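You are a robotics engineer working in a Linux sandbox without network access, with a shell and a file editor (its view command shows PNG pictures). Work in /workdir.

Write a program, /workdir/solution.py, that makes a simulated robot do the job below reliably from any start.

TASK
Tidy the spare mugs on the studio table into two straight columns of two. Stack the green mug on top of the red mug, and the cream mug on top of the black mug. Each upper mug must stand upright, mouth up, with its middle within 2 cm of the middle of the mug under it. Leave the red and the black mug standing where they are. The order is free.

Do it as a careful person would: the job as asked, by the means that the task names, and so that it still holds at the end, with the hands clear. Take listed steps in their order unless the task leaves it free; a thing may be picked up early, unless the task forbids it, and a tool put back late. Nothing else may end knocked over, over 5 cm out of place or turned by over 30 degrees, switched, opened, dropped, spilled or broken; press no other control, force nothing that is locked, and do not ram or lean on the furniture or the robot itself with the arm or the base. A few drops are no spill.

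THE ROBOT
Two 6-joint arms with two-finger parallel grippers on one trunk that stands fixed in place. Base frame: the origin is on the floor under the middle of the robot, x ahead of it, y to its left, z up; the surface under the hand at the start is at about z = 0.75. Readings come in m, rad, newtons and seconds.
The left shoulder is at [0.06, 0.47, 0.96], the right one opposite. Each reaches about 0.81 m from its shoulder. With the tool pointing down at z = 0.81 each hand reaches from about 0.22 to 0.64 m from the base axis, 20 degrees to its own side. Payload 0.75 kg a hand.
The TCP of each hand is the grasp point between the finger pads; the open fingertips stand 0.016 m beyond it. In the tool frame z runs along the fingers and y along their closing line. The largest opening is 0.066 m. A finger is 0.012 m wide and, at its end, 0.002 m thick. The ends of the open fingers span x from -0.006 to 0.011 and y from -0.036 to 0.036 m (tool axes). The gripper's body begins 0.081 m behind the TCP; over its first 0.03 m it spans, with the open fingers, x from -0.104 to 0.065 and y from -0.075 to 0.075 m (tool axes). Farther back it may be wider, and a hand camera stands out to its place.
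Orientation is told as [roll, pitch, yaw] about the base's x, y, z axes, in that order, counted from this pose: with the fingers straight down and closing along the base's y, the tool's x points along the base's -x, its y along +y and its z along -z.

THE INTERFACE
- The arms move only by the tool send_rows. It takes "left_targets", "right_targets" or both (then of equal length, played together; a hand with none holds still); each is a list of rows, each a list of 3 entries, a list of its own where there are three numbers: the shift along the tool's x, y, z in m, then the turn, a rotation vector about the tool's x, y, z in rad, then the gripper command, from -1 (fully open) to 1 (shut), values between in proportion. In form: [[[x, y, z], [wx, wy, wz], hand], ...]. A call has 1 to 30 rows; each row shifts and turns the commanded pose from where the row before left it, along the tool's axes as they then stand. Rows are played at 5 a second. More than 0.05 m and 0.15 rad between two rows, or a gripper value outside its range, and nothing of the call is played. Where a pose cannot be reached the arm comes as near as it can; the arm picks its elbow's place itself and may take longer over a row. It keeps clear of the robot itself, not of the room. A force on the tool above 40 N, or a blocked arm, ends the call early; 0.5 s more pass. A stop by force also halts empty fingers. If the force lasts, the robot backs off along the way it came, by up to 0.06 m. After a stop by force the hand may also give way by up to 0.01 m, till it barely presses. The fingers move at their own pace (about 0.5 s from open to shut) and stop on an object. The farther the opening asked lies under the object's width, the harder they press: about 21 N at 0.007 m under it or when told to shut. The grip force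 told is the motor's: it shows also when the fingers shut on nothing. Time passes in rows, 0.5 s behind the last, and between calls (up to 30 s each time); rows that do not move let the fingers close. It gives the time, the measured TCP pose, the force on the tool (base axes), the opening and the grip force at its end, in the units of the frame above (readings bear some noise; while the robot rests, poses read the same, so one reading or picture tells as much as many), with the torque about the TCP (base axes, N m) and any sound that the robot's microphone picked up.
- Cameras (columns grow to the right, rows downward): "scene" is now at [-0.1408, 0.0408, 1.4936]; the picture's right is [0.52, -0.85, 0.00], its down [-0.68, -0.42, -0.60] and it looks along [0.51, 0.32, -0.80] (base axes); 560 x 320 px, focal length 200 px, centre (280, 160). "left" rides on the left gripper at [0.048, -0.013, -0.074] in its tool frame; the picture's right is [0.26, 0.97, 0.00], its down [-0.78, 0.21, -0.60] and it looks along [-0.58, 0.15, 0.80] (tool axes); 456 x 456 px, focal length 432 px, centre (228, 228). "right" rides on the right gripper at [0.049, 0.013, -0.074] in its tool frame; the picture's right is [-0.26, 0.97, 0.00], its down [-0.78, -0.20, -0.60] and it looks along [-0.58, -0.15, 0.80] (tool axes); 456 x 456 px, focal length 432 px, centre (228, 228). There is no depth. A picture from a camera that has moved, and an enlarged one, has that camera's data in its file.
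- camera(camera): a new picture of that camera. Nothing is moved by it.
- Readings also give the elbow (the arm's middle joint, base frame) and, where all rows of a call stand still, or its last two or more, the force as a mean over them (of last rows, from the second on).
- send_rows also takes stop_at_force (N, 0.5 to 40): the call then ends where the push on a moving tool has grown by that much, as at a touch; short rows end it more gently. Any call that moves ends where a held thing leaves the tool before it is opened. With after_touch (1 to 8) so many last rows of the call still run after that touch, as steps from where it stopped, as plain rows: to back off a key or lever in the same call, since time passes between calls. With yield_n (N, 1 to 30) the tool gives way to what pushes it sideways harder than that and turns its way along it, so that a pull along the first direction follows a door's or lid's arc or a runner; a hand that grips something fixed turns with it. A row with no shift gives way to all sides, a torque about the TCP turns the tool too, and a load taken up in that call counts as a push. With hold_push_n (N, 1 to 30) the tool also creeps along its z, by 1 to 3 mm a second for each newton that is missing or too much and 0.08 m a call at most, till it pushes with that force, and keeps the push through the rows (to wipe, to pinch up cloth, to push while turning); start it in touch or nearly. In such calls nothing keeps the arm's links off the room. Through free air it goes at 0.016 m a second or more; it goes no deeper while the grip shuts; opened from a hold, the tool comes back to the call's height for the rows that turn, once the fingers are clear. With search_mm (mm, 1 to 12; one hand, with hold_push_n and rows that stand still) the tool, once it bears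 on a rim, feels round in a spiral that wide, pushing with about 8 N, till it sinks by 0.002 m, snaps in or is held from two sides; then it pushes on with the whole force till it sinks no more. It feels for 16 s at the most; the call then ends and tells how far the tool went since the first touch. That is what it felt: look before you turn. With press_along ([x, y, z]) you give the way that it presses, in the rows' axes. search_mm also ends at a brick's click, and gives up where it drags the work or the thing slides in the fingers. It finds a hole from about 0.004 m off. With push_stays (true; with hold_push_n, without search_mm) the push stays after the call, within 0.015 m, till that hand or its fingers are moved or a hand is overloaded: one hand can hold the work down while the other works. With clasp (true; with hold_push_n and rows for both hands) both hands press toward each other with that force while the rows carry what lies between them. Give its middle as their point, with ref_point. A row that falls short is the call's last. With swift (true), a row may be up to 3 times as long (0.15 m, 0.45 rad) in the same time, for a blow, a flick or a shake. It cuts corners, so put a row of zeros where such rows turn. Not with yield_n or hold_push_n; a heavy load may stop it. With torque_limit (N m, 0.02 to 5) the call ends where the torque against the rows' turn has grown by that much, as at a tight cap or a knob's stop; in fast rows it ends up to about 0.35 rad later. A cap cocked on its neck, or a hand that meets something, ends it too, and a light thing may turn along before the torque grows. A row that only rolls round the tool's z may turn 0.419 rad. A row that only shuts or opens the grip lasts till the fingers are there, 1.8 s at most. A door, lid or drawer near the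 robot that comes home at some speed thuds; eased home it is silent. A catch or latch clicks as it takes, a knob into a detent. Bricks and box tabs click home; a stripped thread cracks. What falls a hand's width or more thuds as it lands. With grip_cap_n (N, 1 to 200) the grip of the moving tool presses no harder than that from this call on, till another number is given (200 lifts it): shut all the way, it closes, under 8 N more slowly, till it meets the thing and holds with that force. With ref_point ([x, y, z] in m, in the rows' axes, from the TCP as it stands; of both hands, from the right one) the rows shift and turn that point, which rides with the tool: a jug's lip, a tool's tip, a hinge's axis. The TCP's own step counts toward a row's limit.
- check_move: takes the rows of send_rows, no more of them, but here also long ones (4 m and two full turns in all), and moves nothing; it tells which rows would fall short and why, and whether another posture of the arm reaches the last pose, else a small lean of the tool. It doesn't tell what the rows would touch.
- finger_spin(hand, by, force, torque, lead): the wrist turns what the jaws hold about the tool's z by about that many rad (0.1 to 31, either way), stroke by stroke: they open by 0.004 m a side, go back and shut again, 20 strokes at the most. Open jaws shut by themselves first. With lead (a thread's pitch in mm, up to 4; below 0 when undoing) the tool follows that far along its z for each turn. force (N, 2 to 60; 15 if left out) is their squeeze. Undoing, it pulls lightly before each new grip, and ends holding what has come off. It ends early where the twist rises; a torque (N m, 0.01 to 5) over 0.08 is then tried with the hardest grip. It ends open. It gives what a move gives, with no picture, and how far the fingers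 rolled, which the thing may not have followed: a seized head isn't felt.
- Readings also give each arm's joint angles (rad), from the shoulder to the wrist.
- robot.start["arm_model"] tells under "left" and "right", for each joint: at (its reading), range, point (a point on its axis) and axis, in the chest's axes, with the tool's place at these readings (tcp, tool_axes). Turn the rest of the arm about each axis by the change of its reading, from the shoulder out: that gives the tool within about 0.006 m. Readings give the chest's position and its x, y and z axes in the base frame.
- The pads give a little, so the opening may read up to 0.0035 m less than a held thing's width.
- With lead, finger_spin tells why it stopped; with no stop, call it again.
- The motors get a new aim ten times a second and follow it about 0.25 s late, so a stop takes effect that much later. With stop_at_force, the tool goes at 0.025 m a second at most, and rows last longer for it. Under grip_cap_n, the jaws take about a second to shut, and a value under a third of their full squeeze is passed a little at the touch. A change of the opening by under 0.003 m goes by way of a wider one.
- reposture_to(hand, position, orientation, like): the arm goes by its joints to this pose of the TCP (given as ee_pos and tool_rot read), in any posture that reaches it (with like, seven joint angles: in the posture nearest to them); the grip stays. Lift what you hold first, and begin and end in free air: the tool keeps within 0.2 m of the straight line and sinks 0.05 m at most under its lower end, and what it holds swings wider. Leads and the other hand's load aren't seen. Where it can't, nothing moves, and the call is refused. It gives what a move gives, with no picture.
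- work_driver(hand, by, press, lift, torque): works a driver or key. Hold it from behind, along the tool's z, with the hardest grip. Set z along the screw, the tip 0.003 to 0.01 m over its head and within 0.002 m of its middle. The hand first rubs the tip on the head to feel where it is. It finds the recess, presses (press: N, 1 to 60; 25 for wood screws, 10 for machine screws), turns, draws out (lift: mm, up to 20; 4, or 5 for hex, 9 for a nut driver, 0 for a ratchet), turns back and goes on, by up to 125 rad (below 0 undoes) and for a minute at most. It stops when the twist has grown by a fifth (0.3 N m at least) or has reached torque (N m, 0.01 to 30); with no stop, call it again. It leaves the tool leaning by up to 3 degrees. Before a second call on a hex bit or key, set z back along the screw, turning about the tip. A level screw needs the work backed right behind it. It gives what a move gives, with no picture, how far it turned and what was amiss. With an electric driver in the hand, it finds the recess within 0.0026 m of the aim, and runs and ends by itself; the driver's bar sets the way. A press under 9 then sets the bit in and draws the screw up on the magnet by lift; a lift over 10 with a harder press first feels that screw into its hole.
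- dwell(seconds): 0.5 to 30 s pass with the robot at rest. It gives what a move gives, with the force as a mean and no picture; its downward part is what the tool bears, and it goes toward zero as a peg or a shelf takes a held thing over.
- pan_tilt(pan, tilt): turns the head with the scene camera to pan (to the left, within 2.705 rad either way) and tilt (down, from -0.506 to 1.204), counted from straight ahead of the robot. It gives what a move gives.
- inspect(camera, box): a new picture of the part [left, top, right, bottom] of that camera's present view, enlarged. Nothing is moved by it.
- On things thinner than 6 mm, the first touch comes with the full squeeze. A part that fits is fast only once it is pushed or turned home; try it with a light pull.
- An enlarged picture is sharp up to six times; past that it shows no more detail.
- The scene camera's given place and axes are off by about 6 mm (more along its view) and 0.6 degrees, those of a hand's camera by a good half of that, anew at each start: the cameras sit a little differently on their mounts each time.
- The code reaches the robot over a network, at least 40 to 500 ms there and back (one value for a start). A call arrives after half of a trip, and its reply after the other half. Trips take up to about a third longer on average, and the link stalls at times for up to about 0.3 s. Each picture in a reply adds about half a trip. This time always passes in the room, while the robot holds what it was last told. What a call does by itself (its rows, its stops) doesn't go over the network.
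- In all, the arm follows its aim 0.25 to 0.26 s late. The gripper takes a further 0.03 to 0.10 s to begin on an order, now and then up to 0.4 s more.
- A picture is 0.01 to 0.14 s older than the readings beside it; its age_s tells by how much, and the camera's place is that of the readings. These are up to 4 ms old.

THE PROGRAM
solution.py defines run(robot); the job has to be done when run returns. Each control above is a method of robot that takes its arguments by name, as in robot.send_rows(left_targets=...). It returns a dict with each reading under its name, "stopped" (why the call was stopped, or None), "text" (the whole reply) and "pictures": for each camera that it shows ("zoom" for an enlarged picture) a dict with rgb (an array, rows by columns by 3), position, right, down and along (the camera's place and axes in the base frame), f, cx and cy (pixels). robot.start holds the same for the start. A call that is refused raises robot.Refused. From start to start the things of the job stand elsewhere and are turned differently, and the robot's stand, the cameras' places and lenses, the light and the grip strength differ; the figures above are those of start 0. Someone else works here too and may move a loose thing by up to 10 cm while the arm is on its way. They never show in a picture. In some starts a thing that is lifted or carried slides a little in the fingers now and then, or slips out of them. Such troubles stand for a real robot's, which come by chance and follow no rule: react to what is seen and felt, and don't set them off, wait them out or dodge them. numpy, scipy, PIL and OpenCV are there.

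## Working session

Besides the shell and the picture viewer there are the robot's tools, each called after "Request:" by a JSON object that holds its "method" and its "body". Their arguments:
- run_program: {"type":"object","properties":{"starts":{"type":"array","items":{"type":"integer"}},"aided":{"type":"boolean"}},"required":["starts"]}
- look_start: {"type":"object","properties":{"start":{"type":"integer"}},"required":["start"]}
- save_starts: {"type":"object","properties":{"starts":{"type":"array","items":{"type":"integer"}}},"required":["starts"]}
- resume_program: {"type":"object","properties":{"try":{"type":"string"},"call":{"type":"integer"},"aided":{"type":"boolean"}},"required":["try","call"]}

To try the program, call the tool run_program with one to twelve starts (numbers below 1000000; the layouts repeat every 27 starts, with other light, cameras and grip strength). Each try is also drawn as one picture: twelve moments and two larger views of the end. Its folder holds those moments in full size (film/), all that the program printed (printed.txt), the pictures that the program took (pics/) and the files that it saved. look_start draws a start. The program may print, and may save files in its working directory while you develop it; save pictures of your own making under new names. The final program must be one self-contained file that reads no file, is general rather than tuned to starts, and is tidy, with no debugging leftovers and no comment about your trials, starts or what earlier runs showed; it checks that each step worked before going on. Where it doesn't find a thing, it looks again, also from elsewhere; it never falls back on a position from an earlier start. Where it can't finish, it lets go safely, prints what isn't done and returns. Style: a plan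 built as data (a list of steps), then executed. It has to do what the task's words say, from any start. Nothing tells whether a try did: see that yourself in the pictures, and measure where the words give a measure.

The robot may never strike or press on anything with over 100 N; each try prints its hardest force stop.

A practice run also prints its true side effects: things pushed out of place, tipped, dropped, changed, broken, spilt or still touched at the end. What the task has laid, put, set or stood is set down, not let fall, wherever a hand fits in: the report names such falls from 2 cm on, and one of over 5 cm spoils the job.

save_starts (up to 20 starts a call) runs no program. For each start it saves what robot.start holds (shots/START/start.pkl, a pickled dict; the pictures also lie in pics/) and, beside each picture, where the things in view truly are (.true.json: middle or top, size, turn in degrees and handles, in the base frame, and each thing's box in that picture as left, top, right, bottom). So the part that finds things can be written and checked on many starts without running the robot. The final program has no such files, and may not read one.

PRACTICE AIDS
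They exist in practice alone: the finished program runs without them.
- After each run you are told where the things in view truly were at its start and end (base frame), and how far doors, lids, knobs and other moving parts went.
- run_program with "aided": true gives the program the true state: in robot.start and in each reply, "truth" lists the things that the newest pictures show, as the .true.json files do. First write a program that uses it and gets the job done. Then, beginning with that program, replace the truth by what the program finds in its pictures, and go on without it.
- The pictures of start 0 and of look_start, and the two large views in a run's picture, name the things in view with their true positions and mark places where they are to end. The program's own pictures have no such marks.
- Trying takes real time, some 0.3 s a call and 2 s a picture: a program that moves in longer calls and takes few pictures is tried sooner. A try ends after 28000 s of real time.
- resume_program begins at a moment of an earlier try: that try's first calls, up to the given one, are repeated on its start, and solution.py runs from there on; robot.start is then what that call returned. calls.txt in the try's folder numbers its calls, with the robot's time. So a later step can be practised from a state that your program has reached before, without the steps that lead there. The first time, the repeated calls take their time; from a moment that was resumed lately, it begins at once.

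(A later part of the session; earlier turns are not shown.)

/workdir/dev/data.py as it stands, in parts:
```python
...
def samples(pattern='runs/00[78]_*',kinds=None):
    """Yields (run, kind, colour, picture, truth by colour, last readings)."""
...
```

View /workdir/view/a.png

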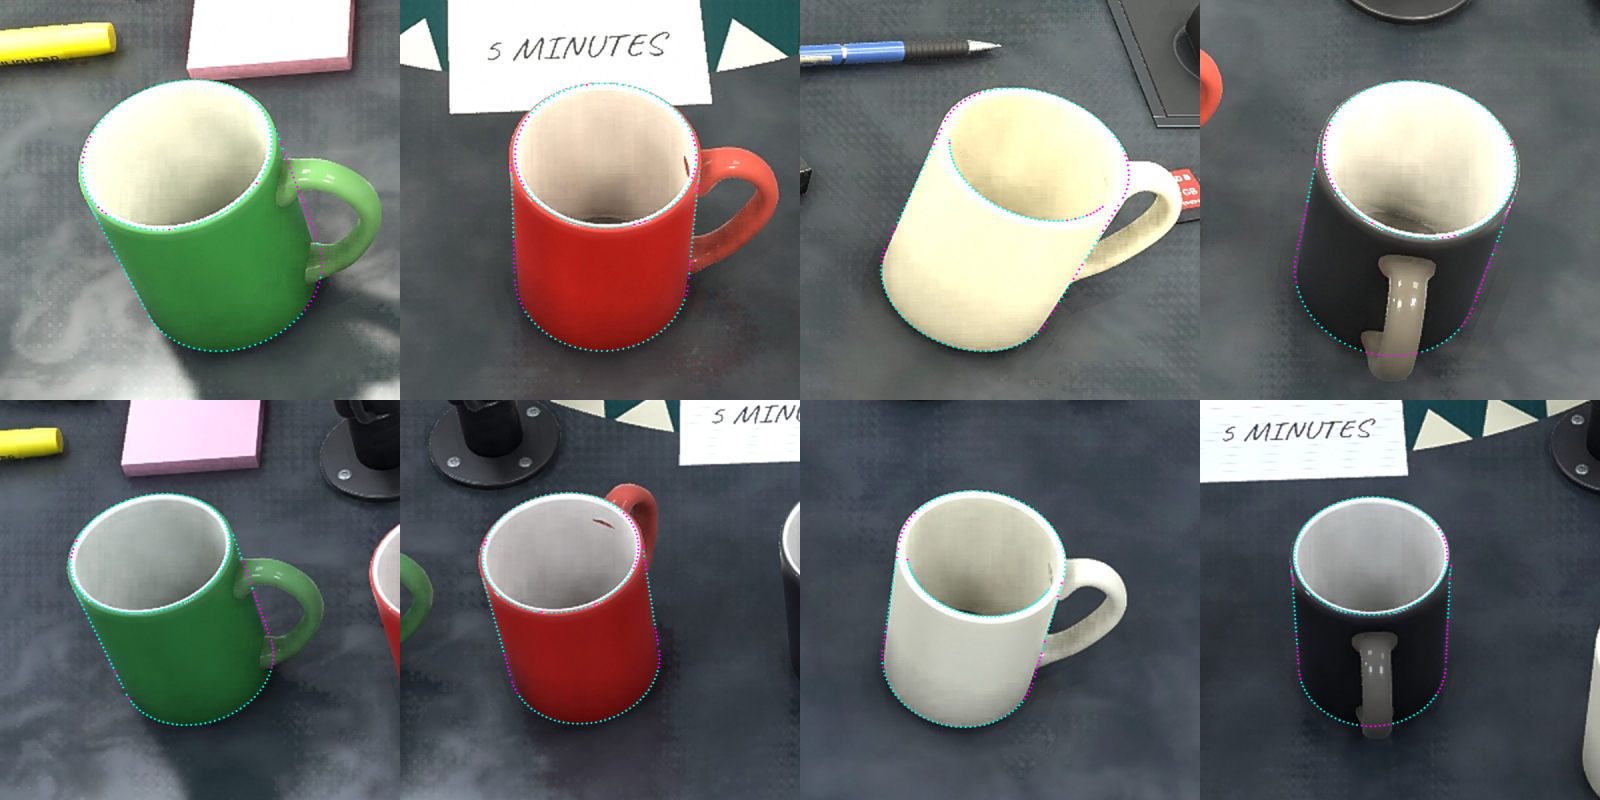

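```bash
cd /workdir; ls; ls dev runs; cat dev/vision.py; cat dev/t1.py
```

```text
dev
pics
runs
shots
solution.py
start0
view
dev:
__pycache__
collect.py
data.py
geo.py
lib.py
motion.py
plantest.py
sheet.py
t1.py
vision.py

runs:
003_start0
004_start0
005_start0
006_start0
006_start3
007_start21
007_start24
007_start7
008_start1
008_start13
008_start14
008_start18
008_start19
008_start20
008_start22
008_start23
008_start4
008_start5
008_start6
008_start8
from motion import *
import cv2

FOOT_FILLET, LIP_FILLET = 0.005, 0.002
LINING_RADIUS, LINING_Z = 0.0373, 0.095
TINT = {"green": (-0.6, 1.0, -0.4), "red": (1.0, -0.5, -0.5), "cream": (0.55, 0.55, -0.35), "black": (-0.5, -0.7, -1.0)}
WHITENESS = {"green": (0.6, 0.0, 0.4), "red": (0.0, 0.5, 0.5), "cream": (0.33, 0.33, 0.33), "black": (0.33, 0.33, 0.33)}
# The gripper as boxes (low corner, high corner) in the tool's axes.
HAND_BOXES = np.array([
    [(-0.011, -0.010, -0.010), (0.011, 0.010, 0.016)],
    [(-0.020, -0.022, -0.040), (0.020, 0.022, -0.010)],
    [(-0.030, -0.038, -0.081), (0.030, 0.038, -0.040)],
    [(-0.038, -0.075, -0.115), (0.038, 0.075, -0.081)],
    [(0.035, -0.026, -0.095), (0.065, 0.026, -0.062)],
    [(-0.104, -0.024, -0.140), (-0.038, 0.024, -0.081)],
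    [(-0.035, -0.035, -0.240), (0.035, 0.035, -0.115)]])

def dot(a, b): return np.sum(a * b, -1)

def behind_hand(points, eye, p, R):
    """Which points (..., n, 3) the gripper at pose p, R hides from the eye."""
    start = (points - p[..., None, :]) @ R
    ray = (eye - points) @ R + 1e-9
    hidden = False
    for low, high in HAND_BOXES:
        a, b = (low - start) / ray, (high - start) / ray
        hidden = hidden | (np.maximum(np.minimum(a, b).max(-1), 0) < np.maximum(a, b).min(-1))
    return hidden

def behind_mug(points, eye, mug):
    """Which points the body of the mug hides from the eye."""
    start, ray = points - mug.foot, unit(eye - points)
    up, climb = dot(start, mug.axis), dot(ray, mug.axis)
    side, drift = start - up[..., None] * mug.axis, ray - climb[..., None] * mug.axis
    ends = np.stack([-up, HEIGHT - up]) / (climb + 1e-9)
    first, last = np.maximum(ends.min(0), 0), ends.max(0)
    nearest = np.clip(-dot(side, drift) / (dot(drift, drift) + 1e-9), first, last)
    return (last > first) & (norm(side + nearest[..., None] * drift) < RADIUS)

class View:
    def __init__(self, picture):
        self.eye = np.array(picture["position"])
        self.axes = np.array([picture["right"], picture["down"], picture["along"]])
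        self.f, self.centre = picture["f"], np.array([picture["cx"], picture["cy"]])
        self.rgb = picture["rgb"].astype(np.float32)
        self.size = np.array(self.rgb.shape[1::-1])
        self.blurred = {}
    def pixels(self, points):
        local = (points - self.eye) @ self.axes.T
        return self.centre + self.f * local[..., :2] / np.maximum(local[..., 2:], 1e-3)
    def shows(self, pixels):
        return np.all((pixels > 2) & (pixels < self.size - 2), -1)
    def scale(self, point):
        return self.f / max((point - self.eye) @ self.axes[2], 0.03)
    def colours(self, pixels, blur=0.7):
        blur = max(0.7, round(blur, 1))
        if blur not in self.blurred:
            self.blurred[blur] = cv2.GaussianBlur(self.rgb, (0, 0), blur)
        grid = (pixels - 0.5).astype(np.float32).reshape(len(pixels), -1, 2)
        values = cv2.remap(self.blurred[blur], grid, None, cv2.INTER_LINEAR, borderMode=cv2.BORDER_REPLICATE)
        return values.reshape(*pixels.shape[:-1], 3)

RIM, LIP, SIDE, FOOT = range(4)
def outline(colour, foot, axis, eye, count):
    """Edges of a mug as the eye sees them: points, tangents, outward ways and kinds."""
    foot = np.asarray(foot)[..., None, :]
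    sight = eye - foot
    level = sight - dot(sight, axis)[..., None] * axis
    near = unit(level)
    across = np.cross(axis, near)
    edge = np.arccos(np.minimum(RADIUS / norm(level), 0.9))
    steps = (np.arange(count) + 0.5) / count * 2 - 1
    def spokes(angles):
        return np.cos(angles)[..., None] * near + np.sin(angles)[..., None] * across
    def arc(angles, radius, height, fillet, sign, kind):
        spoke = spokes(angles)
        tangent = np.cross(axis, spoke)
        core = foot + radius * spoke + height * axis
        out = unit(np.cross(tangent, eye - core)) * sign
        return core + fillet * out, tangent, out, np.full(count, kind)
    front, back = edge * steps, np.pi + (np.pi - edge) * steps
    if colour == "cream":
        parts = [arc(back, RADIUS - LIP_FILLET, HEIGHT - LIP_FILLET, LIP_FILLET, 1, RIM),
                 arc(front * 0.85, RADIUS - WALL + LIP_FILLET, HEIGHT - LIP_FILLET, LIP_FILLET, -1, LIP)]
    else:
        parts = [arc(angles, LINING_RADIUS, LINING_Z, 0, 1, RIM) for angles in (back, front)]
    parts.append(arc(front, RADIUS - FOOT_FILLET, FOOT_FILLET, FOOT_FILLET, 1, FOOT))
    spoke = spokes(edge * np.sign(steps))
    rise = 0.008 + abs(steps)[:, None] * (HEIGHT - 0.012)
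    parts.append((foot + RADIUS * spoke + rise * axis, axis + 0 * spoke, spoke, np.full(count, SIDE)))
    points, tangents, outs = (np.concatenate([part[i] for part in parts], -2) for i in range(3))
    return points, tangents, outs, np.concatenate([part[3] for part in parts])

def edge_frames(view, points, tangents, outs):
    pixels = view.pixels(points)
    along = unit(view.pixels(points + 1e-4 * tangents) - pixels + 1e-12)
    normals = along[..., ::-1] * [1, -1]
    return pixels, normals * np.sign(dot(normals, view.pixels(points + 1e-4 * outs) - pixels))[..., None]

def channels(colour, kinds):
    return np.where((kinds <= LIP)[:, None], WHITENESS[colour], TINT[colour])

def refine(view, mug, hides=None, sway=(0.02, 0.02, 0.02, 0.1), reaches=(0.006, 0.004, 0.002, 0.001, 0.001), debug=None):
    """Fits the mug's outline to the picture's edges. sway: how far x, y, z and tilt may stray."""
    foot, axis, strayed = mug.foot, mug.axis, np.zeros(6)
    stiffness = 1 / np.r_[sway, sway[3], sway[3]] ** 2
    for reach in reaches:
        for _ in range(2):
            points, tangents, outs, kinds = outline(mug.colour, foot, axis, view.eye, 48)
            pixels, normals = edge_frames(view, points, tangents, outs)
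            seen = view.shows(pixels) & ~(hides(points) if hides else np.zeros(len(points), bool))
            middle = foot + axis * HEIGHT / 2
            span = max(2.5, reach * view.scale(middle))
            offsets = np.linspace(-span, span, 21)
            shades = view.colours(pixels[:, None] + offsets[:, None] * normals[:, None], span / 4)
            width = max(1.0, span / 3)
            inner, outer = (view.colours(pixels[:, None] + (offsets[:, None] + side * width) * normals[:, None], span / 4) for side in (-1, 1))
            fall = dot(inner - outer, channels(mug.colour, kinds)[:, None])
            contrast = fall / (shades.mean((1, 2))[:, None] + 20)
            peaks = (fall[:, 1:-1] >= fall[:, :-2]) & (fall[:, 1:-1] > fall[:, 2:])
            best = 1 + np.argmax(contrast[:, 1:-1] * peaks * np.exp(-0.7 * (offsets[1:-1] / span) ** 2), 1)
            rows = np.arange(len(best))
            before, peak, after = (fall[rows, best + i] for i in (-1, 0, 1))
            miss = offsets[best] + span / 10 * np.clip(0.5 * (before - after) / np.minimum(before - 2 * peak + after, -1e-6), -1, 1)
            strength = np.clip(contrast[rows, best] / np.where(kinds == LIP, 0.05, 0.15) - 0.15, 0, 1) * peaks[rows, best - 1] * seen
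            nudges = [e + 0 * points for e in np.eye(3)] + [np.cross(e, points - middle) for e in np.eye(3)]
            slopes = np.stack([dot(view.pixels(points + 1e-5 * n) - pixels, normals) / 1e-5 for n in nudges], 1)
            change = np.zeros(6)
            for tolerance in span * np.array([1, 0.5, 0.3, 0.25, 0.25]):
                weights = strength / (1 + ((miss - slopes @ change) / tolerance) ** 2) ** 2 / (span / 2.5) ** 2
                change = np.linalg.solve(slopes.T * weights @ slopes + np.diag(stiffness),
                                         slopes.T * weights @ miss - stiffness * strayed)
            strayed += change
            axis = turn(change[3:]) @ axis
            foot = middle + change[:3] - axis * HEIGHT / 2
    left = miss - slopes @ change
    agree = strength * (abs(left) < 0.4 * span)
    if debug is not None: debug.update(pixels=pixels, left=left, agree=agree, kinds=kinds, seen=seen, scale=view.scale(middle))
    return replace(mug, foot=foot, axis=axis), agree.sum() / max(seen.sum(), 48), agree.mean()

def is_colour(colour, shades, white):
    r, g, b = np.moveaxis(shades + 4, -1, 0)
    if colour == "green":
        return (g > 1.3 * r) & (g > 1.15 * b)
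    if colour == "red":
        return (r > 1.5 * g) & (r > 1.5 * b)
    plain = shades.max(-1) + 4 < 1.7 * (shades.min(-1) + 8)
    return plain & ((g > 0.7 * white) & (g > 70) if colour == "cream" else g < 0.6 * white)

def likeness(view, colour, feet, axis, step, hides=None):
    """How well a mug at each of these places would explain the picture, from 0 to 1."""
    points, tangents, outs, kinds = outline(colour, feet, axis, view.eye, 14)
    pixels, normals = edge_frames(view, points, tangents, outs)
    seen = view.shows(pixels) & ~(hides(points) if hides else np.zeros(points.shape[:-1], bool))
    width = max(1.0, 0.7 * step * view.scale(feet.mean(0) + axis * HEIGHT))
    inner, outer = (view.colours(pixels + side * width * normals, width / 2) for side in (-1, 1))
    contrast = dot(inner - outer, channels(colour, kinds)) / ((inner + outer).mean(-1) / 2 + 20)
    edges = np.sum(np.clip(contrast / np.where(kinds == LIP, 0.1, 0.5), 0, 1) * seen, 1) / np.maximum(seen.sum(1), 0.6 * len(kinds))
    wall = points[:, 16:26] - axis * 0.02
    mouth = 0.5 * (points[:, 2:12] + (feet + axis * HEIGHT)[:, None])
    white = np.median(view.colours(view.pixels(mouth), width / 2)[..., 1], 1)[:, None]
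    shown = view.shows(view.pixels(wall)) & ~(hides(wall) if hides else np.zeros(wall.shape[:-1], bool))
    right = is_colour(colour, view.colours(view.pixels(wall), width / 2), white)
    return edges * (np.sum(right * shown, 1) + 0.5) / (shown.sum(1) + 1)

def search(view, mug, ranges, step, hides=None, sway=(0.02, 0.02, 0.02, 0.1), tries=3):
    grid = np.meshgrid(*(np.arange(-round(r / step), round(r / step) + 1) * step for r in ranges))
    feet = mug.foot + np.stack([g.ravel() for g in grid], 1)
    scores = likeness(view, mug.colour, feet, mug.axis, step, hides)
    found = []
    for _ in range(tries):
        foot = feet[np.argmax(scores)]
        fit, support, share = refine(view, replace(mug, foot=foot), hides, sway, (step, step * 0.6, 0.003, 0.002, 0.001))
        found.append((likeness(view, mug.colour, fit.foot[None], fit.axis, 0.003, hides)[0] * support, fit, support, share))
        scores[norm(feet - foot) < 2.5 * step] = 0
    return sorted(found, key=lambda f: -f[0])
from data import *
from vision import *
def tmug(c,t): return Mug(c,lib.axis(t)-UP*0.047,UP,np.radians(t['yaw']))
def draw(p,v,dbg,z=1):
    im=cv2.resize(p['rgb'],None,fx=z,fy=z,interpolation=cv2.INTER_CUBIC)
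    for q,a,s in zip(dbg['pixels'],dbg['agree'],dbg['seen']):
        cv2.circle(im,tuple((q*z*8-4).astype(int)),8,(0,255,255) if a>.3 else (255,0,255) if s else (0,0,255),-1,cv2.LINE_AA,3)
    return im
if __name__=='__main__':
    res={};ims=[]
    for d,k,c,p,T,_ in samples(kinds=['stand']):
        v=View(p); m=tmug(c,T[c])
        f=search(v,m,(0.03,0.03,0),0.005,sway=(.02,.02,1e-4,1e-3))[0]; dbg={}
        g,s,sh=refine(v,f[1],sway=(.05,.05,.05,.2),debug=dbg)
        ray=unit(m.foot-v.eye)
        print(d[4:],c.ljust(5),'%.2f %.2f'%(f[0],f[2]),((f[1].foot-m.foot)*1000).round(1)[:2],'free: %.2f depth %.1f tilt'%(s,(g.foot+g.axis*.047-f[1].foot-UP*.047)@ray*1000),np.degrees(g.axis[:2]).round(1))
        if len(ims)<8: ims.append(draw(p,v,dbg,2)[20:620,260:860])
    tile([cv2.resize(i,(400,400),interpolation=cv2.INTER_AREA) for i in ims],4)
```

```bash
cd /workdir; cat dev/motion.py; cat dev/collect.py; cat dev/lib.py; cat dev/data.py
```

```text
from dataclasses import dataclass, replace
import numpy as np
from scipy.spatial.transform import Rotation

TABLE_Z = 0.75
RADIUS, HEIGHT, WALL = 0.039, 0.095, 0.004
HANDLE_REACH = 0.077
SEAT = 0.0035
UP = np.array([0.0, 0.0, 1.0])
TOOL_DOWN = np.diag([-1.0, 1.0, -1.0])
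SHOULDER = {"left": np.array([0.06, 0.47, 0.96]), "right": np.array([0.06, -0.47, 0.96])}
LINK, HAND_LENGTH = 0.303, 0.2
DECK_X, DECK_Z = 0.19, 0.835
GRIP_DEPTH = 0.026
OPENING = 0.040

def wrap(a): return (a + np.pi) % (2 * np.pi) - np.pi
def turn(v): return Rotation.from_rotvec(v).as_matrix()
def yawed(a): return turn(np.multiply.outer(a, UP))
def flat(a): return np.stack([np.cos(a), np.sin(a), 0 * a], -1)
def norm(v): return np.linalg.norm(v, axis=-1)
def unit(v): return v / norm(v)[..., None]

@dataclass
class Mug:
    colour: str
    foot: np.ndarray
    axis: np.ndarray
    yaw: float = 0.0

def heading(hand, p, R):
    w = p - HAND_LENGTH * R[..., 2] - SHOULDER[hand]
    return np.arctan2(w[..., 1], w[..., 0])

def wrist_roll(hand, p, R):
    return wrap(np.arctan2(-R[..., 0, 1], R[..., 1, 1]) - heading(hand, p, R))

def over(v, start, end):
    """0 up to start, 1 at end, growing steeply beyond."""
    return np.maximum(0, (v - start) / (end - start)) ** 2

def strain(hand, p, R):
    w = p - HAND_LENGTH * R[..., 2] - SHOULDER[hand]
    reach = norm(w)
    slope = np.arcsin(w[..., 2] / reach) - np.arccos(np.minimum(reach / (2 * LINK), 1))
    forearm = flat(heading(hand, p, R)) * np.cos(slope)[..., None] + UP * np.sin(slope)[..., None]
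    bend = np.arccos(np.sum(forearm * R[..., 2], -1))
    return (over(reach, 0.54, 0.58) + over(reach, 0.585, 0.588) + over(-reach, -0.24, -0.2) + over(bend, 1.9, 2.05)
            + over(abs(wrist_roll(hand, p, R)), 2.5, 2.7))

def hand_points():
    half = OPENING / 2
    fingers = [(x * w, y * (half + t), z) for z, w, t in ((0.016, 0.010, 0.003), (-0.02, 0.016, 0.02), (-0.06, 0.03, 0.035))
               for x in (-1, 1) for y in (-1, 1)]
    body = [(x, y, -0.081) for x in np.linspace(-0.104, 0.065, 6) for y in np.linspace(-0.075, 0.075, 5)]
    return np.array(fingers + body + [(0.06, 0.0, -0.06)])
HAND_POINTS = hand_points()

def gap_to_mug(points, mug, margin_above=0.0):
    d = points - mug.foot
    along = np.clip(d @ flat(mug.yaw), 0, HANDLE_REACH - 0.007)
    beside = np.minimum(norm(d[..., :2]) - RADIUS, norm((d - along[..., None] * flat(mug.yaw))[..., :2]) - 0.007)
    return np.maximum(beside, d[..., 2] - HEIGHT)

def crowding(p, R, others):
    points = p[:, None] + np.einsum("nij,kj->nki", R, HAND_POINTS)
    gap = np.maximum(points[..., 0] - DECK_X, points[..., 2] - DECK_Z).min(1)
    for mug in others:
        gap = np.minimum(gap, gap_to_mug(points, mug).min(1))
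    return over(-gap, -0.035, -0.015) + over(-gap, -0.012, -0.008), points

@dataclass
class Grasp:
    hand: str
    point: np.ndarray
    axes: np.ndarray
    twist: float
    cost: float
    def at(self, foot, yaw):
        return foot + yawed(yaw) @ self.point, yawed(yaw) @ self.axes

def rank_grasps(upper, lower, others, eye):
    grids = np.meshgrid(np.radians(np.arange(60, 301, 10)), [-1, 1], np.radians(np.arange(-20, 21, 5)),
                        np.radians(np.arange(-40, 41, 10)), indexing="ij")
    spot, side, lean, twist = (g.ravel() for g in grids)
    point = flat(spot) * (RADIUS - WALL / 2) + UP * (HEIGHT - GRIP_DEPTH)
    axes = yawed(spot + side * np.pi / 2) @ TOOL_DOWN @ turn(np.multiply.outer(lean, [0, 1, 0]))
    def posed(foot, yaw):
        spin = yawed(yaw + 0 * spot)
        return foot + np.einsum("nij,nj->ni", spin, point), spin @ axes
    pick, place = posed(upper.foot, upper.yaw), posed(lower.foot + UP * HEIGHT, lower.yaw + twist)
    cost, points = crowding(*pick, others + [lower])
    cost = cost + crowding(*place, others)[0]
    behind = np.minimum(points[..., 0] - upper.foot[0] - 0.04, TABLE_Z + 0.17 - points[..., 2]).max(1)
    cost += over(behind, 0, 0.025)
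    to_eye = eye - lower.foot
    facing = abs(wrap(lower.yaw + twist + spot - np.arctan2(to_eye[1], to_eye[0])))
    cost += over(-facing, -np.radians(100), -np.radians(55))
    cost += over(abs(lean), 0, np.radians(20)) + 0.05 * abs(np.degrees(lean)) / 5 + over(abs(twist), 0, np.radians(30))
    cost += over(-abs(wrap(spot)), -np.radians(90), -np.radians(45))
    found = []
    for hand in SHOULDER:
        total = (cost + strain(hand, pick[0] + UP * 0.125, pick[1]) + strain(hand, place[0] + UP * 0.025, place[1])
                 + 0.03 * (abs(wrist_roll(hand, *pick)) + abs(wrist_roll(hand, *place) - wrist_roll(hand, *pick))))
        found += [Grasp(hand, point[i], axes[i], twist[i], total[i]) for i in np.argsort(total)[:12]]
    return sorted(found, key=lambda g: g.cost)

class Arm:
    def __init__(self, robot, hand):
        self.robot, self.hand, self.grip = robot, hand, -1.0
        self.read(robot.start)
        self.aim = self.pose
    def read(self, reply):
        self.reply = reply
        self.pose = (np.array(reply[f"{self.hand}_ee_pos"]),
                     Rotation.from_euler("xyz", reply[f"{self.hand}_tool_rot"]).as_matrix() @ TOOL_DOWN)
        self.width = reply[f"{self.hand}_gripper_width"]
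        self.force = np.array(reply[f"{self.hand}_wrist_force"])
    def rows(self, start, end, step, spin=0.11):
        (p0, R0), (p1, R1) = start, end
        swing = (wrist_roll(self.hand, p1, R1) - wrist_roll(self.hand, p0, R0)
                 + wrap(heading(self.hand, p1, R1) - heading(self.hand, p0, R0)))
        rest = Rotation.from_matrix(R0.T @ yawed(-swing) @ R1).as_rotvec()
        count = max(norm(p1 - p0) / step, (abs(swing) + norm(rest)) / spin)
        speeds = np.ones(max(1, int(np.ceil(count))))
        if count > 2:
            speeds = np.r_[1 / 3, 2 / 3, speeds[1:], 2 / 3, 1 / 3]
        shares = np.r_[0, np.cumsum(speeds)] / speeds.sum()
        axes = [yawed(swing * s) @ R0 @ turn(rest * s) for s in shares]
        return [[(a.T @ (p1 - p0) * share).tolist(), Rotation.from_matrix(a.T @ b).as_rotvec().tolist(), self.grip]
                for a, b, share in zip(axes, axes[1:], np.diff(shares))]
    def move(self, p, R=None, step=0.035, **options):
        end = (np.array(p, float), self.aim[1] if R is None else R)
        rows = self.rows(self.aim, end, step)
        for first in range(0, len(rows), 30):
            self.read(self.robot.send_rows(**{f"{self.hand}_targets": rows[first:first + 30]}, **options))
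            if self.reply["stopped"]:
                self.aim = self.pose
                return False
        self.aim = end
        return True
    def set_fingers(self, opening):
        self.grip = 1 - 2 * opening / 0.066
        self.move(self.aim[0])
import sys; sys.path.insert(0,'/workdir/dev')
from motion import *
import lib
from lib import Log, zoom, proj
def run(robot):
    robot=Log(robot); sys.stdout=open('out.txt','w',buffering=1)
    arms={h:Arm(robot,h) for h in SHOULDER}
    def park(h):
        a=arms[h]; a.move([*a.aim[0][:2],max(a.aim[0][2],1.04)]); a.move([0.32,0.44*np.sign(SHOULDER[h][1]),1.06],TOOL_DOWN)
    for h in arms: park(h)
    robot.pan_tilt(pan=0,tilt=0.95)
    r=robot.camera(camera='scene'); sc=r['pictures']['scene']
    def tm(c,t): return Mug(c,np.r_[lib.axis(t)[:2],t['foot_top_z'][0]],UP,np.radians(t['yaw']))
    ts=lib.mugs(r); print(len(ts))
    M={c:tm(c,t) for c,t in zip(['green','red','cream','black'],ts)}
    def upd(r,c):
        o=[t for t in lib.mugs(r) if min(norm(tm(c,t).foot-m.foot) for k,m in M.items() if k!=c)>0.03]
        if not o: print('unseen'); return 0
        t=min(o,key=lambda t:norm(tm(c,t).foot-M[c].foot)); n=tm(c,t); d=norm(n.foot-M[c].foot); M[c]=n
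        print('   T',c,n.foot,t['yaw'],'tilt',t['tilt']); return d
    robot.note('survey'); zoom(robot,sc,[0.38,0,0.8],1.8)
    for c,m in M.items():
        robot.note('stand',c); zoom(robot,sc,m.foot+UP*0.05)
    for u,l in [('green','red'),('cream','black')]:
      for attempt in range(4):
        g=rank_grasps(M[u],M[l],[m for k,m in M.items() if k not in(u,l)],sc['position'])[0]
        a=arms[g.hand]; h=g.hand; a.grip=-1.0
        def rep(w): print(w,a.aim[0],'->',a.pose[0],'w',a.width,'F',a.force,a.reply['stopped'],a.reply['clock'])
        def hand(w): robot.note(w,u); r=robot.camera(camera=h); return upd(r,u)
        def scene(w,P): robot.note(w,u); r=zoom(robot,sc,P); return upd(r,u)
        p,R=g.at(M[u].foot,M[u].yaw)
        print(u,h,'lean',np.degrees(np.arccos(-R[2,2])),'cost',g.cost)
        v=M[u].foot+UP*HEIGHT-R@[-0.034,0.008*np.sign(SHOULDER[h][1]),0.125]
        a.move([*v[:2],1.02],R); a.move(v); rep('view')
        if hand('view')>0.01: a.move([*v[:2],1.02]); continue
        a.grip=1-2*OPENING/0.066
        a.move(p+UP*0.062); rep('pre')
        if hand('pre')>0.01: a.move([*p[:2],1.02]); continue
        a.move(p-UP*0.005,step=0.01,stop_at_force=15); rep('down')
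        if hand('down')>0.01 or a.reply['stopped']: a.move([*p[:2],1.02]); continue
        a.set_fingers(0); rep('shut'); upd(a.reply,u)
        ok=a.move(p+UP*0.15,step=0.02); rep('lift'); upd(a.reply,u)
        q,Q=g.at(M[l].foot+UP*HEIGHT,M[l].yaw+g.twist)
        sl=max(0,(a.pose[0][2]-M[u].foot[2])-(HEIGHT-GRIP_DEPTH)); print('slide',sl); q=q+UP*sl
        back=unit((p-q)*[1,1,0])*0.09
        if ok and a.width>0.002: ok=a.move(q+back+UP*0.035,Q,step=0.02); rep('carry'); scene('short',M[l].foot+back*0.7+UP*0.115)
        if ok and a.width>0.002: ok=a.move(q+UP*0.03,Q,step=0.02); rep('carry'); upd(a.reply,u)
        if ok and a.width>0.002: ok=a.move(a.aim[0]+UP*(0.858-M[u].foot[2]),Q,step=0.006); rep('hover')
        if not ok or a.width<0.002:
            print('LOST'); a.grip=-1; a.move([*a.aim[0][:2],1.02]); park(h); robot.note('lost',u); r=robot.camera(camera='scene'); upd(r,u); zoom(robot,sc,M[u].foot)
            t=lib.near(r,M[u].foot)
            if t['tilt']>20: return
            continue
        scene('hover',M[l].foot+UP*0.105); 
        d=M[l].foot-M[u].foot; d[2]=0
        a.move(a.aim[0]+d-UP*0.005,step=0.004); rep('near'); upd(a.reply,u)
        d=M[l].foot-M[u].foot; d[2]=0
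        a.move(a.aim[0]+d-UP*0.002,step=0.004); f0=a.force; a0=a.aim
        a.move(a.aim[0]-UP*0.03,step=0.003,stop_at_force=6); rep('touch'); print(a.reply['text'][:300] if attempt>5 else '')
        scene('touch',M[l].foot+UP*0.105)
        a.set_fingers(0.03); rep('open'); upd(a.reply,u)
        a.move(a.aim[0]+UP*0.09,step=0.015); rep('up'); a.grip=-1.0; park(h)
        scene('stacked',M[l].foot+UP*0.105)
        break
import numpy as np, pickle
from scipy.spatial.transform import Rotation as Rot
R0=np.diag([-1.,1,-1])
np.set_printoptions(precision=4,suppress=True,linewidth=200)
def pose(r,h): return np.array(r[h+'_ee_pos']), Rot.from_euler('xyz',r[h+'_tool_rot']).as_matrix()@R0
def E(e): return Rot.from_euler('xyz',e).as_matrix()@R0
def rows(p0,Ra,p1,Rb,g,step=0.03):
    rv=Rot.from_matrix(Ra.T@Rb).as_rotvec()
    n=int(max(1,np.ceil(np.linalg.norm(p1-p0)/step),np.ceil(np.linalg.norm(rv)/0.12)))
    out=[]
    for i in range(n):
        Ri=Ra@Rot.from_rotvec(rv*i/n).as_matrix()
        out.append([(Ri.T@(p1-p0)/n).tolist(),(rv/n).tolist(),g])
    return out
class Log:
    def __init__(s,robot):
        s.r=robot; s.start=robot.start; s.Refused=robot.Refused; s.n=0
        s.f=open('log.pkl','wb'); pickle.dump(('start',{},robot.start),s.f)
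    def note(s,*a): pickle.dump(('note',a,{}),s.f); s.f.flush()
    def __getattr__(s,k):
        def f(**kw):
            r=getattr(s.r,k)(**kw); pickle.dump((k,kw,r),s.f); s.f.flush(); return r
        return f
def load(d):
    f=open(d+'/log.pkl','rb'); o=[]
    while True:
        try: o.append(pickle.load(f))
        except EOFError: return o
def axis(t):
    a=np.radians(t['yaw']); return np.array(t['centre'])-0.0188*np.array([np.cos(a),np.sin(a),0])
def mugs(r): return [t for t in r.get('truth',[]) if t['name']=='mug' and t['centre'][1]<0.62]
def near(r,p): return min(mugs(r),key=lambda t:np.linalg.norm(axis(t)-p))
def proj(c,P):
    d=np.asarray(P)-c['position']; z=d@c['along']
    return np.stack([c['cx']+c['f']*(d@c['right'])/z,c['cy']+c['f']*(d@c['down'])/z],-1)
def zoom(robot,c,P,k=6):
    u,v=proj(c,P); w,h=280/k,160/k
    u=np.clip(u,w,560-w);v=np.clip(v,h,320-h)
    return robot.inspect(camera='scene',box=[float(u-w),float(v-h),float(u+w),float(v+h)])
class Arm:
    def __init__(s,robot,h):
        s.r=robot;s.h=h;s.p,s.R=pose(robot.start,h);s.g=-1
    def go(s,p=None,R=None,g=None,step=0.03,**kw):
        p=s.p if p is None else np.array(p,float);R=s.R if R is None else R
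        if g is not None:s.g=g
        rr=rows(s.p,s.R,p,R,s.g,step)
        for i in range(0,len(rr),30):
            r=s.r.send_rows(**{s.h+'_targets':rr[i:i+30]},**kw)
        s.p,s.R=p,R; h=s.h
        print('go',p,'->',r[h+'_ee_pos'],r[h+'_tool_rot'],'F',r[h+'_wrist_force'],'w',r[h+'_gripper_width'],r[h+'_grip_force'],r['stopped'],r['clock'])
        return r
import sys; sys.path.insert(0,'/workdir/dev')
import lib, glob, numpy as np
COL=['green','red','cream','black']
def samples(pattern='runs/00[78]_*',kinds=None):
    """Yields (run, kind, colour, picture, truth by colour, last readings)."""
    for d in sorted(glob.glob('/workdir/'+pattern)):
        L=lib.load(d); T=None; note=None; last=L[0][2]
        for k,kw,r in L:
            if k=='note': note=kw; continue
            if 'clock' in r: last=r
            ms=lib.mugs(r)
            if T is None:
                if k=='camera' and len(ms)==4: T=dict(zip(COL,ms))
                else: continue
            left=list(ms); new={}
            for c in COL:
                for t in left:
                    if np.linalg.norm(np.array(t['centre'])-T[c]['centre'])<0.004: new[c]=t; left.remove(t); break
            for t in left:
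                cs=[c for c in COL if c not in new]
                if note and len(note)>1 and note[1] in cs and note[0]!='stand': c=note[1]
                else: c=min(cs,key=lambda c:np.linalg.norm(np.array(t['centre'])-T[c]['centre']))
                new[c]=t
            T={**T,**new}
            if r.get('pictures') and k in('camera','inspect'):
                kind=note[0] if note else 'scene'
                if kinds is None or kind in kinds:
                    yield d.split('/')[-1],kind,(note[1] if note and len(note)>1 else None),list(r['pictures'].values())[0],T,last
def tile(ims,cols,out='/workdir/view/a.png'):
    from PIL import Image
    h,w=ims[0].shape[:2]; rows=-(-len(ims)//cols); A=np.zeros((h*rows,w*cols,3),np.uint8)
    for i,a in enumerate(ims): A[i//cols*h:i//cols*h+h,i%cols*w:i%cols*w+w]=a
    Image.fromarray(A).save(out)
```

```bash
cd /workdir/dev; time python3 t1.py | head -70; python3 -c "
from data import *
for s in samples('runs/008_start1',['touch']):
    print(s[4]['green']); print({k:v for k,v in s[3].items() if k!='rgb'}); break
"
```

```text
start21 green 0.33 0.51 [-8.2 -3.5] free: 0.76 depth -7.0 tilt [-1.4 -0.7]
start21 red   0.29 0.45 [-8.6 -1.5] free: 0.68 depth 2.1 tilt [-0.9 -0.5]
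start21 cream 0.48 0.55 [-11.8   3.5] free: 0.69 depth 9.2 tilt [-0.4  0.5]
start21 black 0.35 0.49 [-9.5 -0.4] free: 0.62 depth -2.2 tilt [-1.1  0.2]
start24 green 0.39 0.61 [-6.  11.5] free: 0.83 depth -3.0 tilt [-1.6 -1.4]
start24 red   0.46 0.57 [-5.5 12.6] free: 0.77 depth 0.8 tilt [-1.5 -1. ]
start24 cream 0.61 0.69 [-6.8 14.8] free: 0.81 depth 5.2 tilt [-1.2 -0.3]
start24 black 0.48 0.59 [-8.8 13.5] free: 0.75 depth 5.6 tilt [-1.5 -0.5]
start7 green 0.22 0.37 [0.7 4.6] free: 0.85 depth -19.3 tilt [-2.3 -0.4]
start7 red   0.18 0.29 [-1.6  4.9] free: 0.78 depth -20.8 tilt [-1.5 -1.2]
start7 cream 0.31 0.35 [0.4 0.3] free: 0.77 depth -17.4 tilt [-1.5  0.8]
start7 black 0.32 0.47 [2.4 3.7] free: 0.68 depth -19.1 tilt [-2.   0.6]
start1 green 0.39 0.60 [-3.6  1.3] free: 0.81 depth -2.0 tilt [-1.5 -0.8]
start1 red   0.36 0.49 [-5.1  1.9] free: 0.74 depth -1.6 tilt [-1.6 -0.3]
start1 cream 0.54 0.60 [-9.5  7.1] free: 0.77 depth 6.3 tilt [-1.   0.5]
start1 black 0.32 0.45 [-6.   6.2] free: 0.78 depth -0.6 tilt [-1.2 -0.6]
start13 green 0.35 0.56 [-5.9 -0.1] free: 0.85 depth -1.8 tilt [-1.6 -0.9]
start13 red   0.32 0.43 [-5.3  3.4] free: 0.84 depth -2.8 tilt [-1.2 -0.9]
start13 cream 0.46 0.51 [-3.1  7.2] free: 0.77 depth 3.0 tilt [-1.   0.9]
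start13 black 0.25 0.40 [-3.9  5.3] free: 0.58 depth 7.1 tilt [-3.2  0.5]
start14 green 0.16 0.32 [ 6.8 -1.7] free: 0.72 depth -21.5 tilt [-2.3 -0.7]
start14 red   0.21 0.32 [ 5.7 -2.6] free: 0.67 depth -12.6 tilt [-2.   0.4]
start14 cream 0.18 0.30 [ 5.9 -5.3] free: 0.60 depth -20.5 tilt [-1.   1.5]
start14 black 0.23 0.35 [ 8.7 -5.3] free: 0.72 depth -19.2 tilt [-1.8  1. ]
start18 green 0.24 0.42 [1.4 0. ] free: 0.82 depth -15.9 tilt [-1.9 -0.1]
start18 red   0.29 0.43 [ 1.1 -1. ] free: 0.82 depth -17.6 tilt [-1.8  0.4]
start18 cream 0.25 0.36 [ 0.4 -4.1] free: 0.64 depth -12.6 tilt [0.1 1.6]
start18 black 0.24 0.36 [ 1.7 -2.9] free: 0.79 depth -15.5 tilt [-1.4  0.9]
start19 green 0.32 0.53 [17.1 -6.3] free: 0.82 depth -7.8 tilt [-2.8 -1. ]
start19 red   0.34 0.52 [14.4 -5.1] free: 0.82 depth -8.3 tilt [-2.8 -0.2]
start19 cream 0.54 0.59 [12.2 -4.9] free: 0.86 depth -5.5 tilt [-2.3  0.3]
start19 black 0.26 0.46 [13.9 -5.9] free: 0.72 depth -5.7 tilt [-2.3  0.5]
start20 green 0.33 0.56 [-6.2 -1.6] free: 0.79 depth -10.6 tilt [-1.2 -0.8]
start20 red   0.38 0.61 [-10.6  -0.6] free: 0.83 depth -5.7 tilt [-1.  -0.7]
start20 cream 0.51 0.55 [-10.2  -1.3] free: 0.78 depth -5.8 tilt [-0.8  0.5]
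start20 black 0.22 0.40 [-9.  1.] free: 0.54 depth 8.7 tilt [-3.3  1.1]
start22 green 0.34 0.60 [3.  7.4] free: 0.76 depth -8.1 tilt [-2.1 -1.1]
start22 red   0.35 0.53 [1.3 8.4] free: 0.75 depth -8.0 tilt [-1.9 -1.1]
start22 cream 0.60 0.66 [0.3 8.7] free: 0.82 depth 1.7 tilt [-1.5 -0.1]
start22 black 0.43 0.57 [1.8 8.5] free: 0.72 depth -4.3 tilt [-2.  -0.4]
start23 green 0.21 0.38 [-5.1  2.1] free: 0.73 depth -19.3 tilt [-1.5 -1. ]
start23 red   0.29 0.42 [-9.7  2.2] free: 0.78 depth -19.0 tilt [-1.3 -0.9]
start23 cream 0.43 0.48 [-13.4  -1.2] free: 0.67 depth -7.9 tilt [-0.2  0.8]
start23 black 0.30 0.37 [-9.2 -0. ] free: 0.80 depth -14.8 tilt [-1.   0.7]
start4 green 0.28 0.49 [ 0.8 -1. ] free: 0.69 depth -13.8 tilt [-2.  -1.2]
start4 red   0.48 0.62 [-1.9 -0.3] free: 0.84 depth -10.6 tilt [-1.7 -0.5]
start4 cream 0.64 0.73 [-11.5   0.4] free: 0.76 depth -0.5 tilt [-0.7  0.3]
start4 black 0.29 0.45 [-6.9  1.5] free: 0.67 depth -14.7 tilt [-1.5 -0.7]
start5 green 0.16 0.33 [14.6  9. ] free: 0.78 depth -27.1 tilt [-2.5 -0.8]
start5 red   0.24 0.36 [13.8  5.4] free: 0.74 depth -24.4 tilt [-2.5 -0.2]
start5 cream 0.19 0.35 [10.2  2.3] free: 0.67 depth -23.9 tilt [-1.4  0.8]
start5 black 0.19 0.35 [16.8  4.5] free: 0.69 depth -26.9 tilt [-2.5 -0.9]
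start6 green 0.21 0.39 [ 3.8 -4.4] free: 0.85 depth -16.0 tilt [-1.7 -0.6]
start6 red   0.25 0.39 [ 2.1 -6.8] free: 0.84 depth -17.0 tilt [-1.8  0.3]
start6 cream 0.33 0.36 [ 0.5 -9.7] free: 0.71 depth -15.1 tilt [-1.5  0.8]
start6 black 0.22 0.39 [ 1.3 -6.1] free: 0.75 depth -18.4 tilt [-1.6 -0.3]
start8 green 0.30 0.54 [-6.6 -0.4] free: 0.77 depth -7.2 tilt [-2.1 -0.6]
start8 red   0.43 0.60 [-5.7 -0.4] free: 0.79 depth -8.5 tilt [-2.  -0.4]
start8 cream 0.50 0.55 [-4.8 -0.2] free: 0.83 depth -7.8 tilt [-1.2  0.6]
start8 black 0.35 0.51 [-6.3  1.1] free: 0.68 depth -7.3 tilt [-1.9  0.4]
{'name': 'mug', 'centre': [0.237, 0.059, 0.894], 'size': [0.116, 0.078, 0.095], 'yaw': -105.0, 'tilt': 2, 'foot_top_z': [0.845, 0.944], 'handles': [[0.223, 0.007, 0.901]]}
{'position': array([-0.1309,  0.    ,  1.4916]), 'right': array([ 0.0004, -1.    ,  0.    ]), 'down': array([-0.8136, -0.0003, -0.5814]), 'along': array([ 0.5814,  0.0002, -0.8136]), 'f': 1395.2, 'cx': 431.6, 'cy': 32.5, 'age_s': 0.04}
real	0m6.863s
user	0m6.625s
sys	0m0.221s
```

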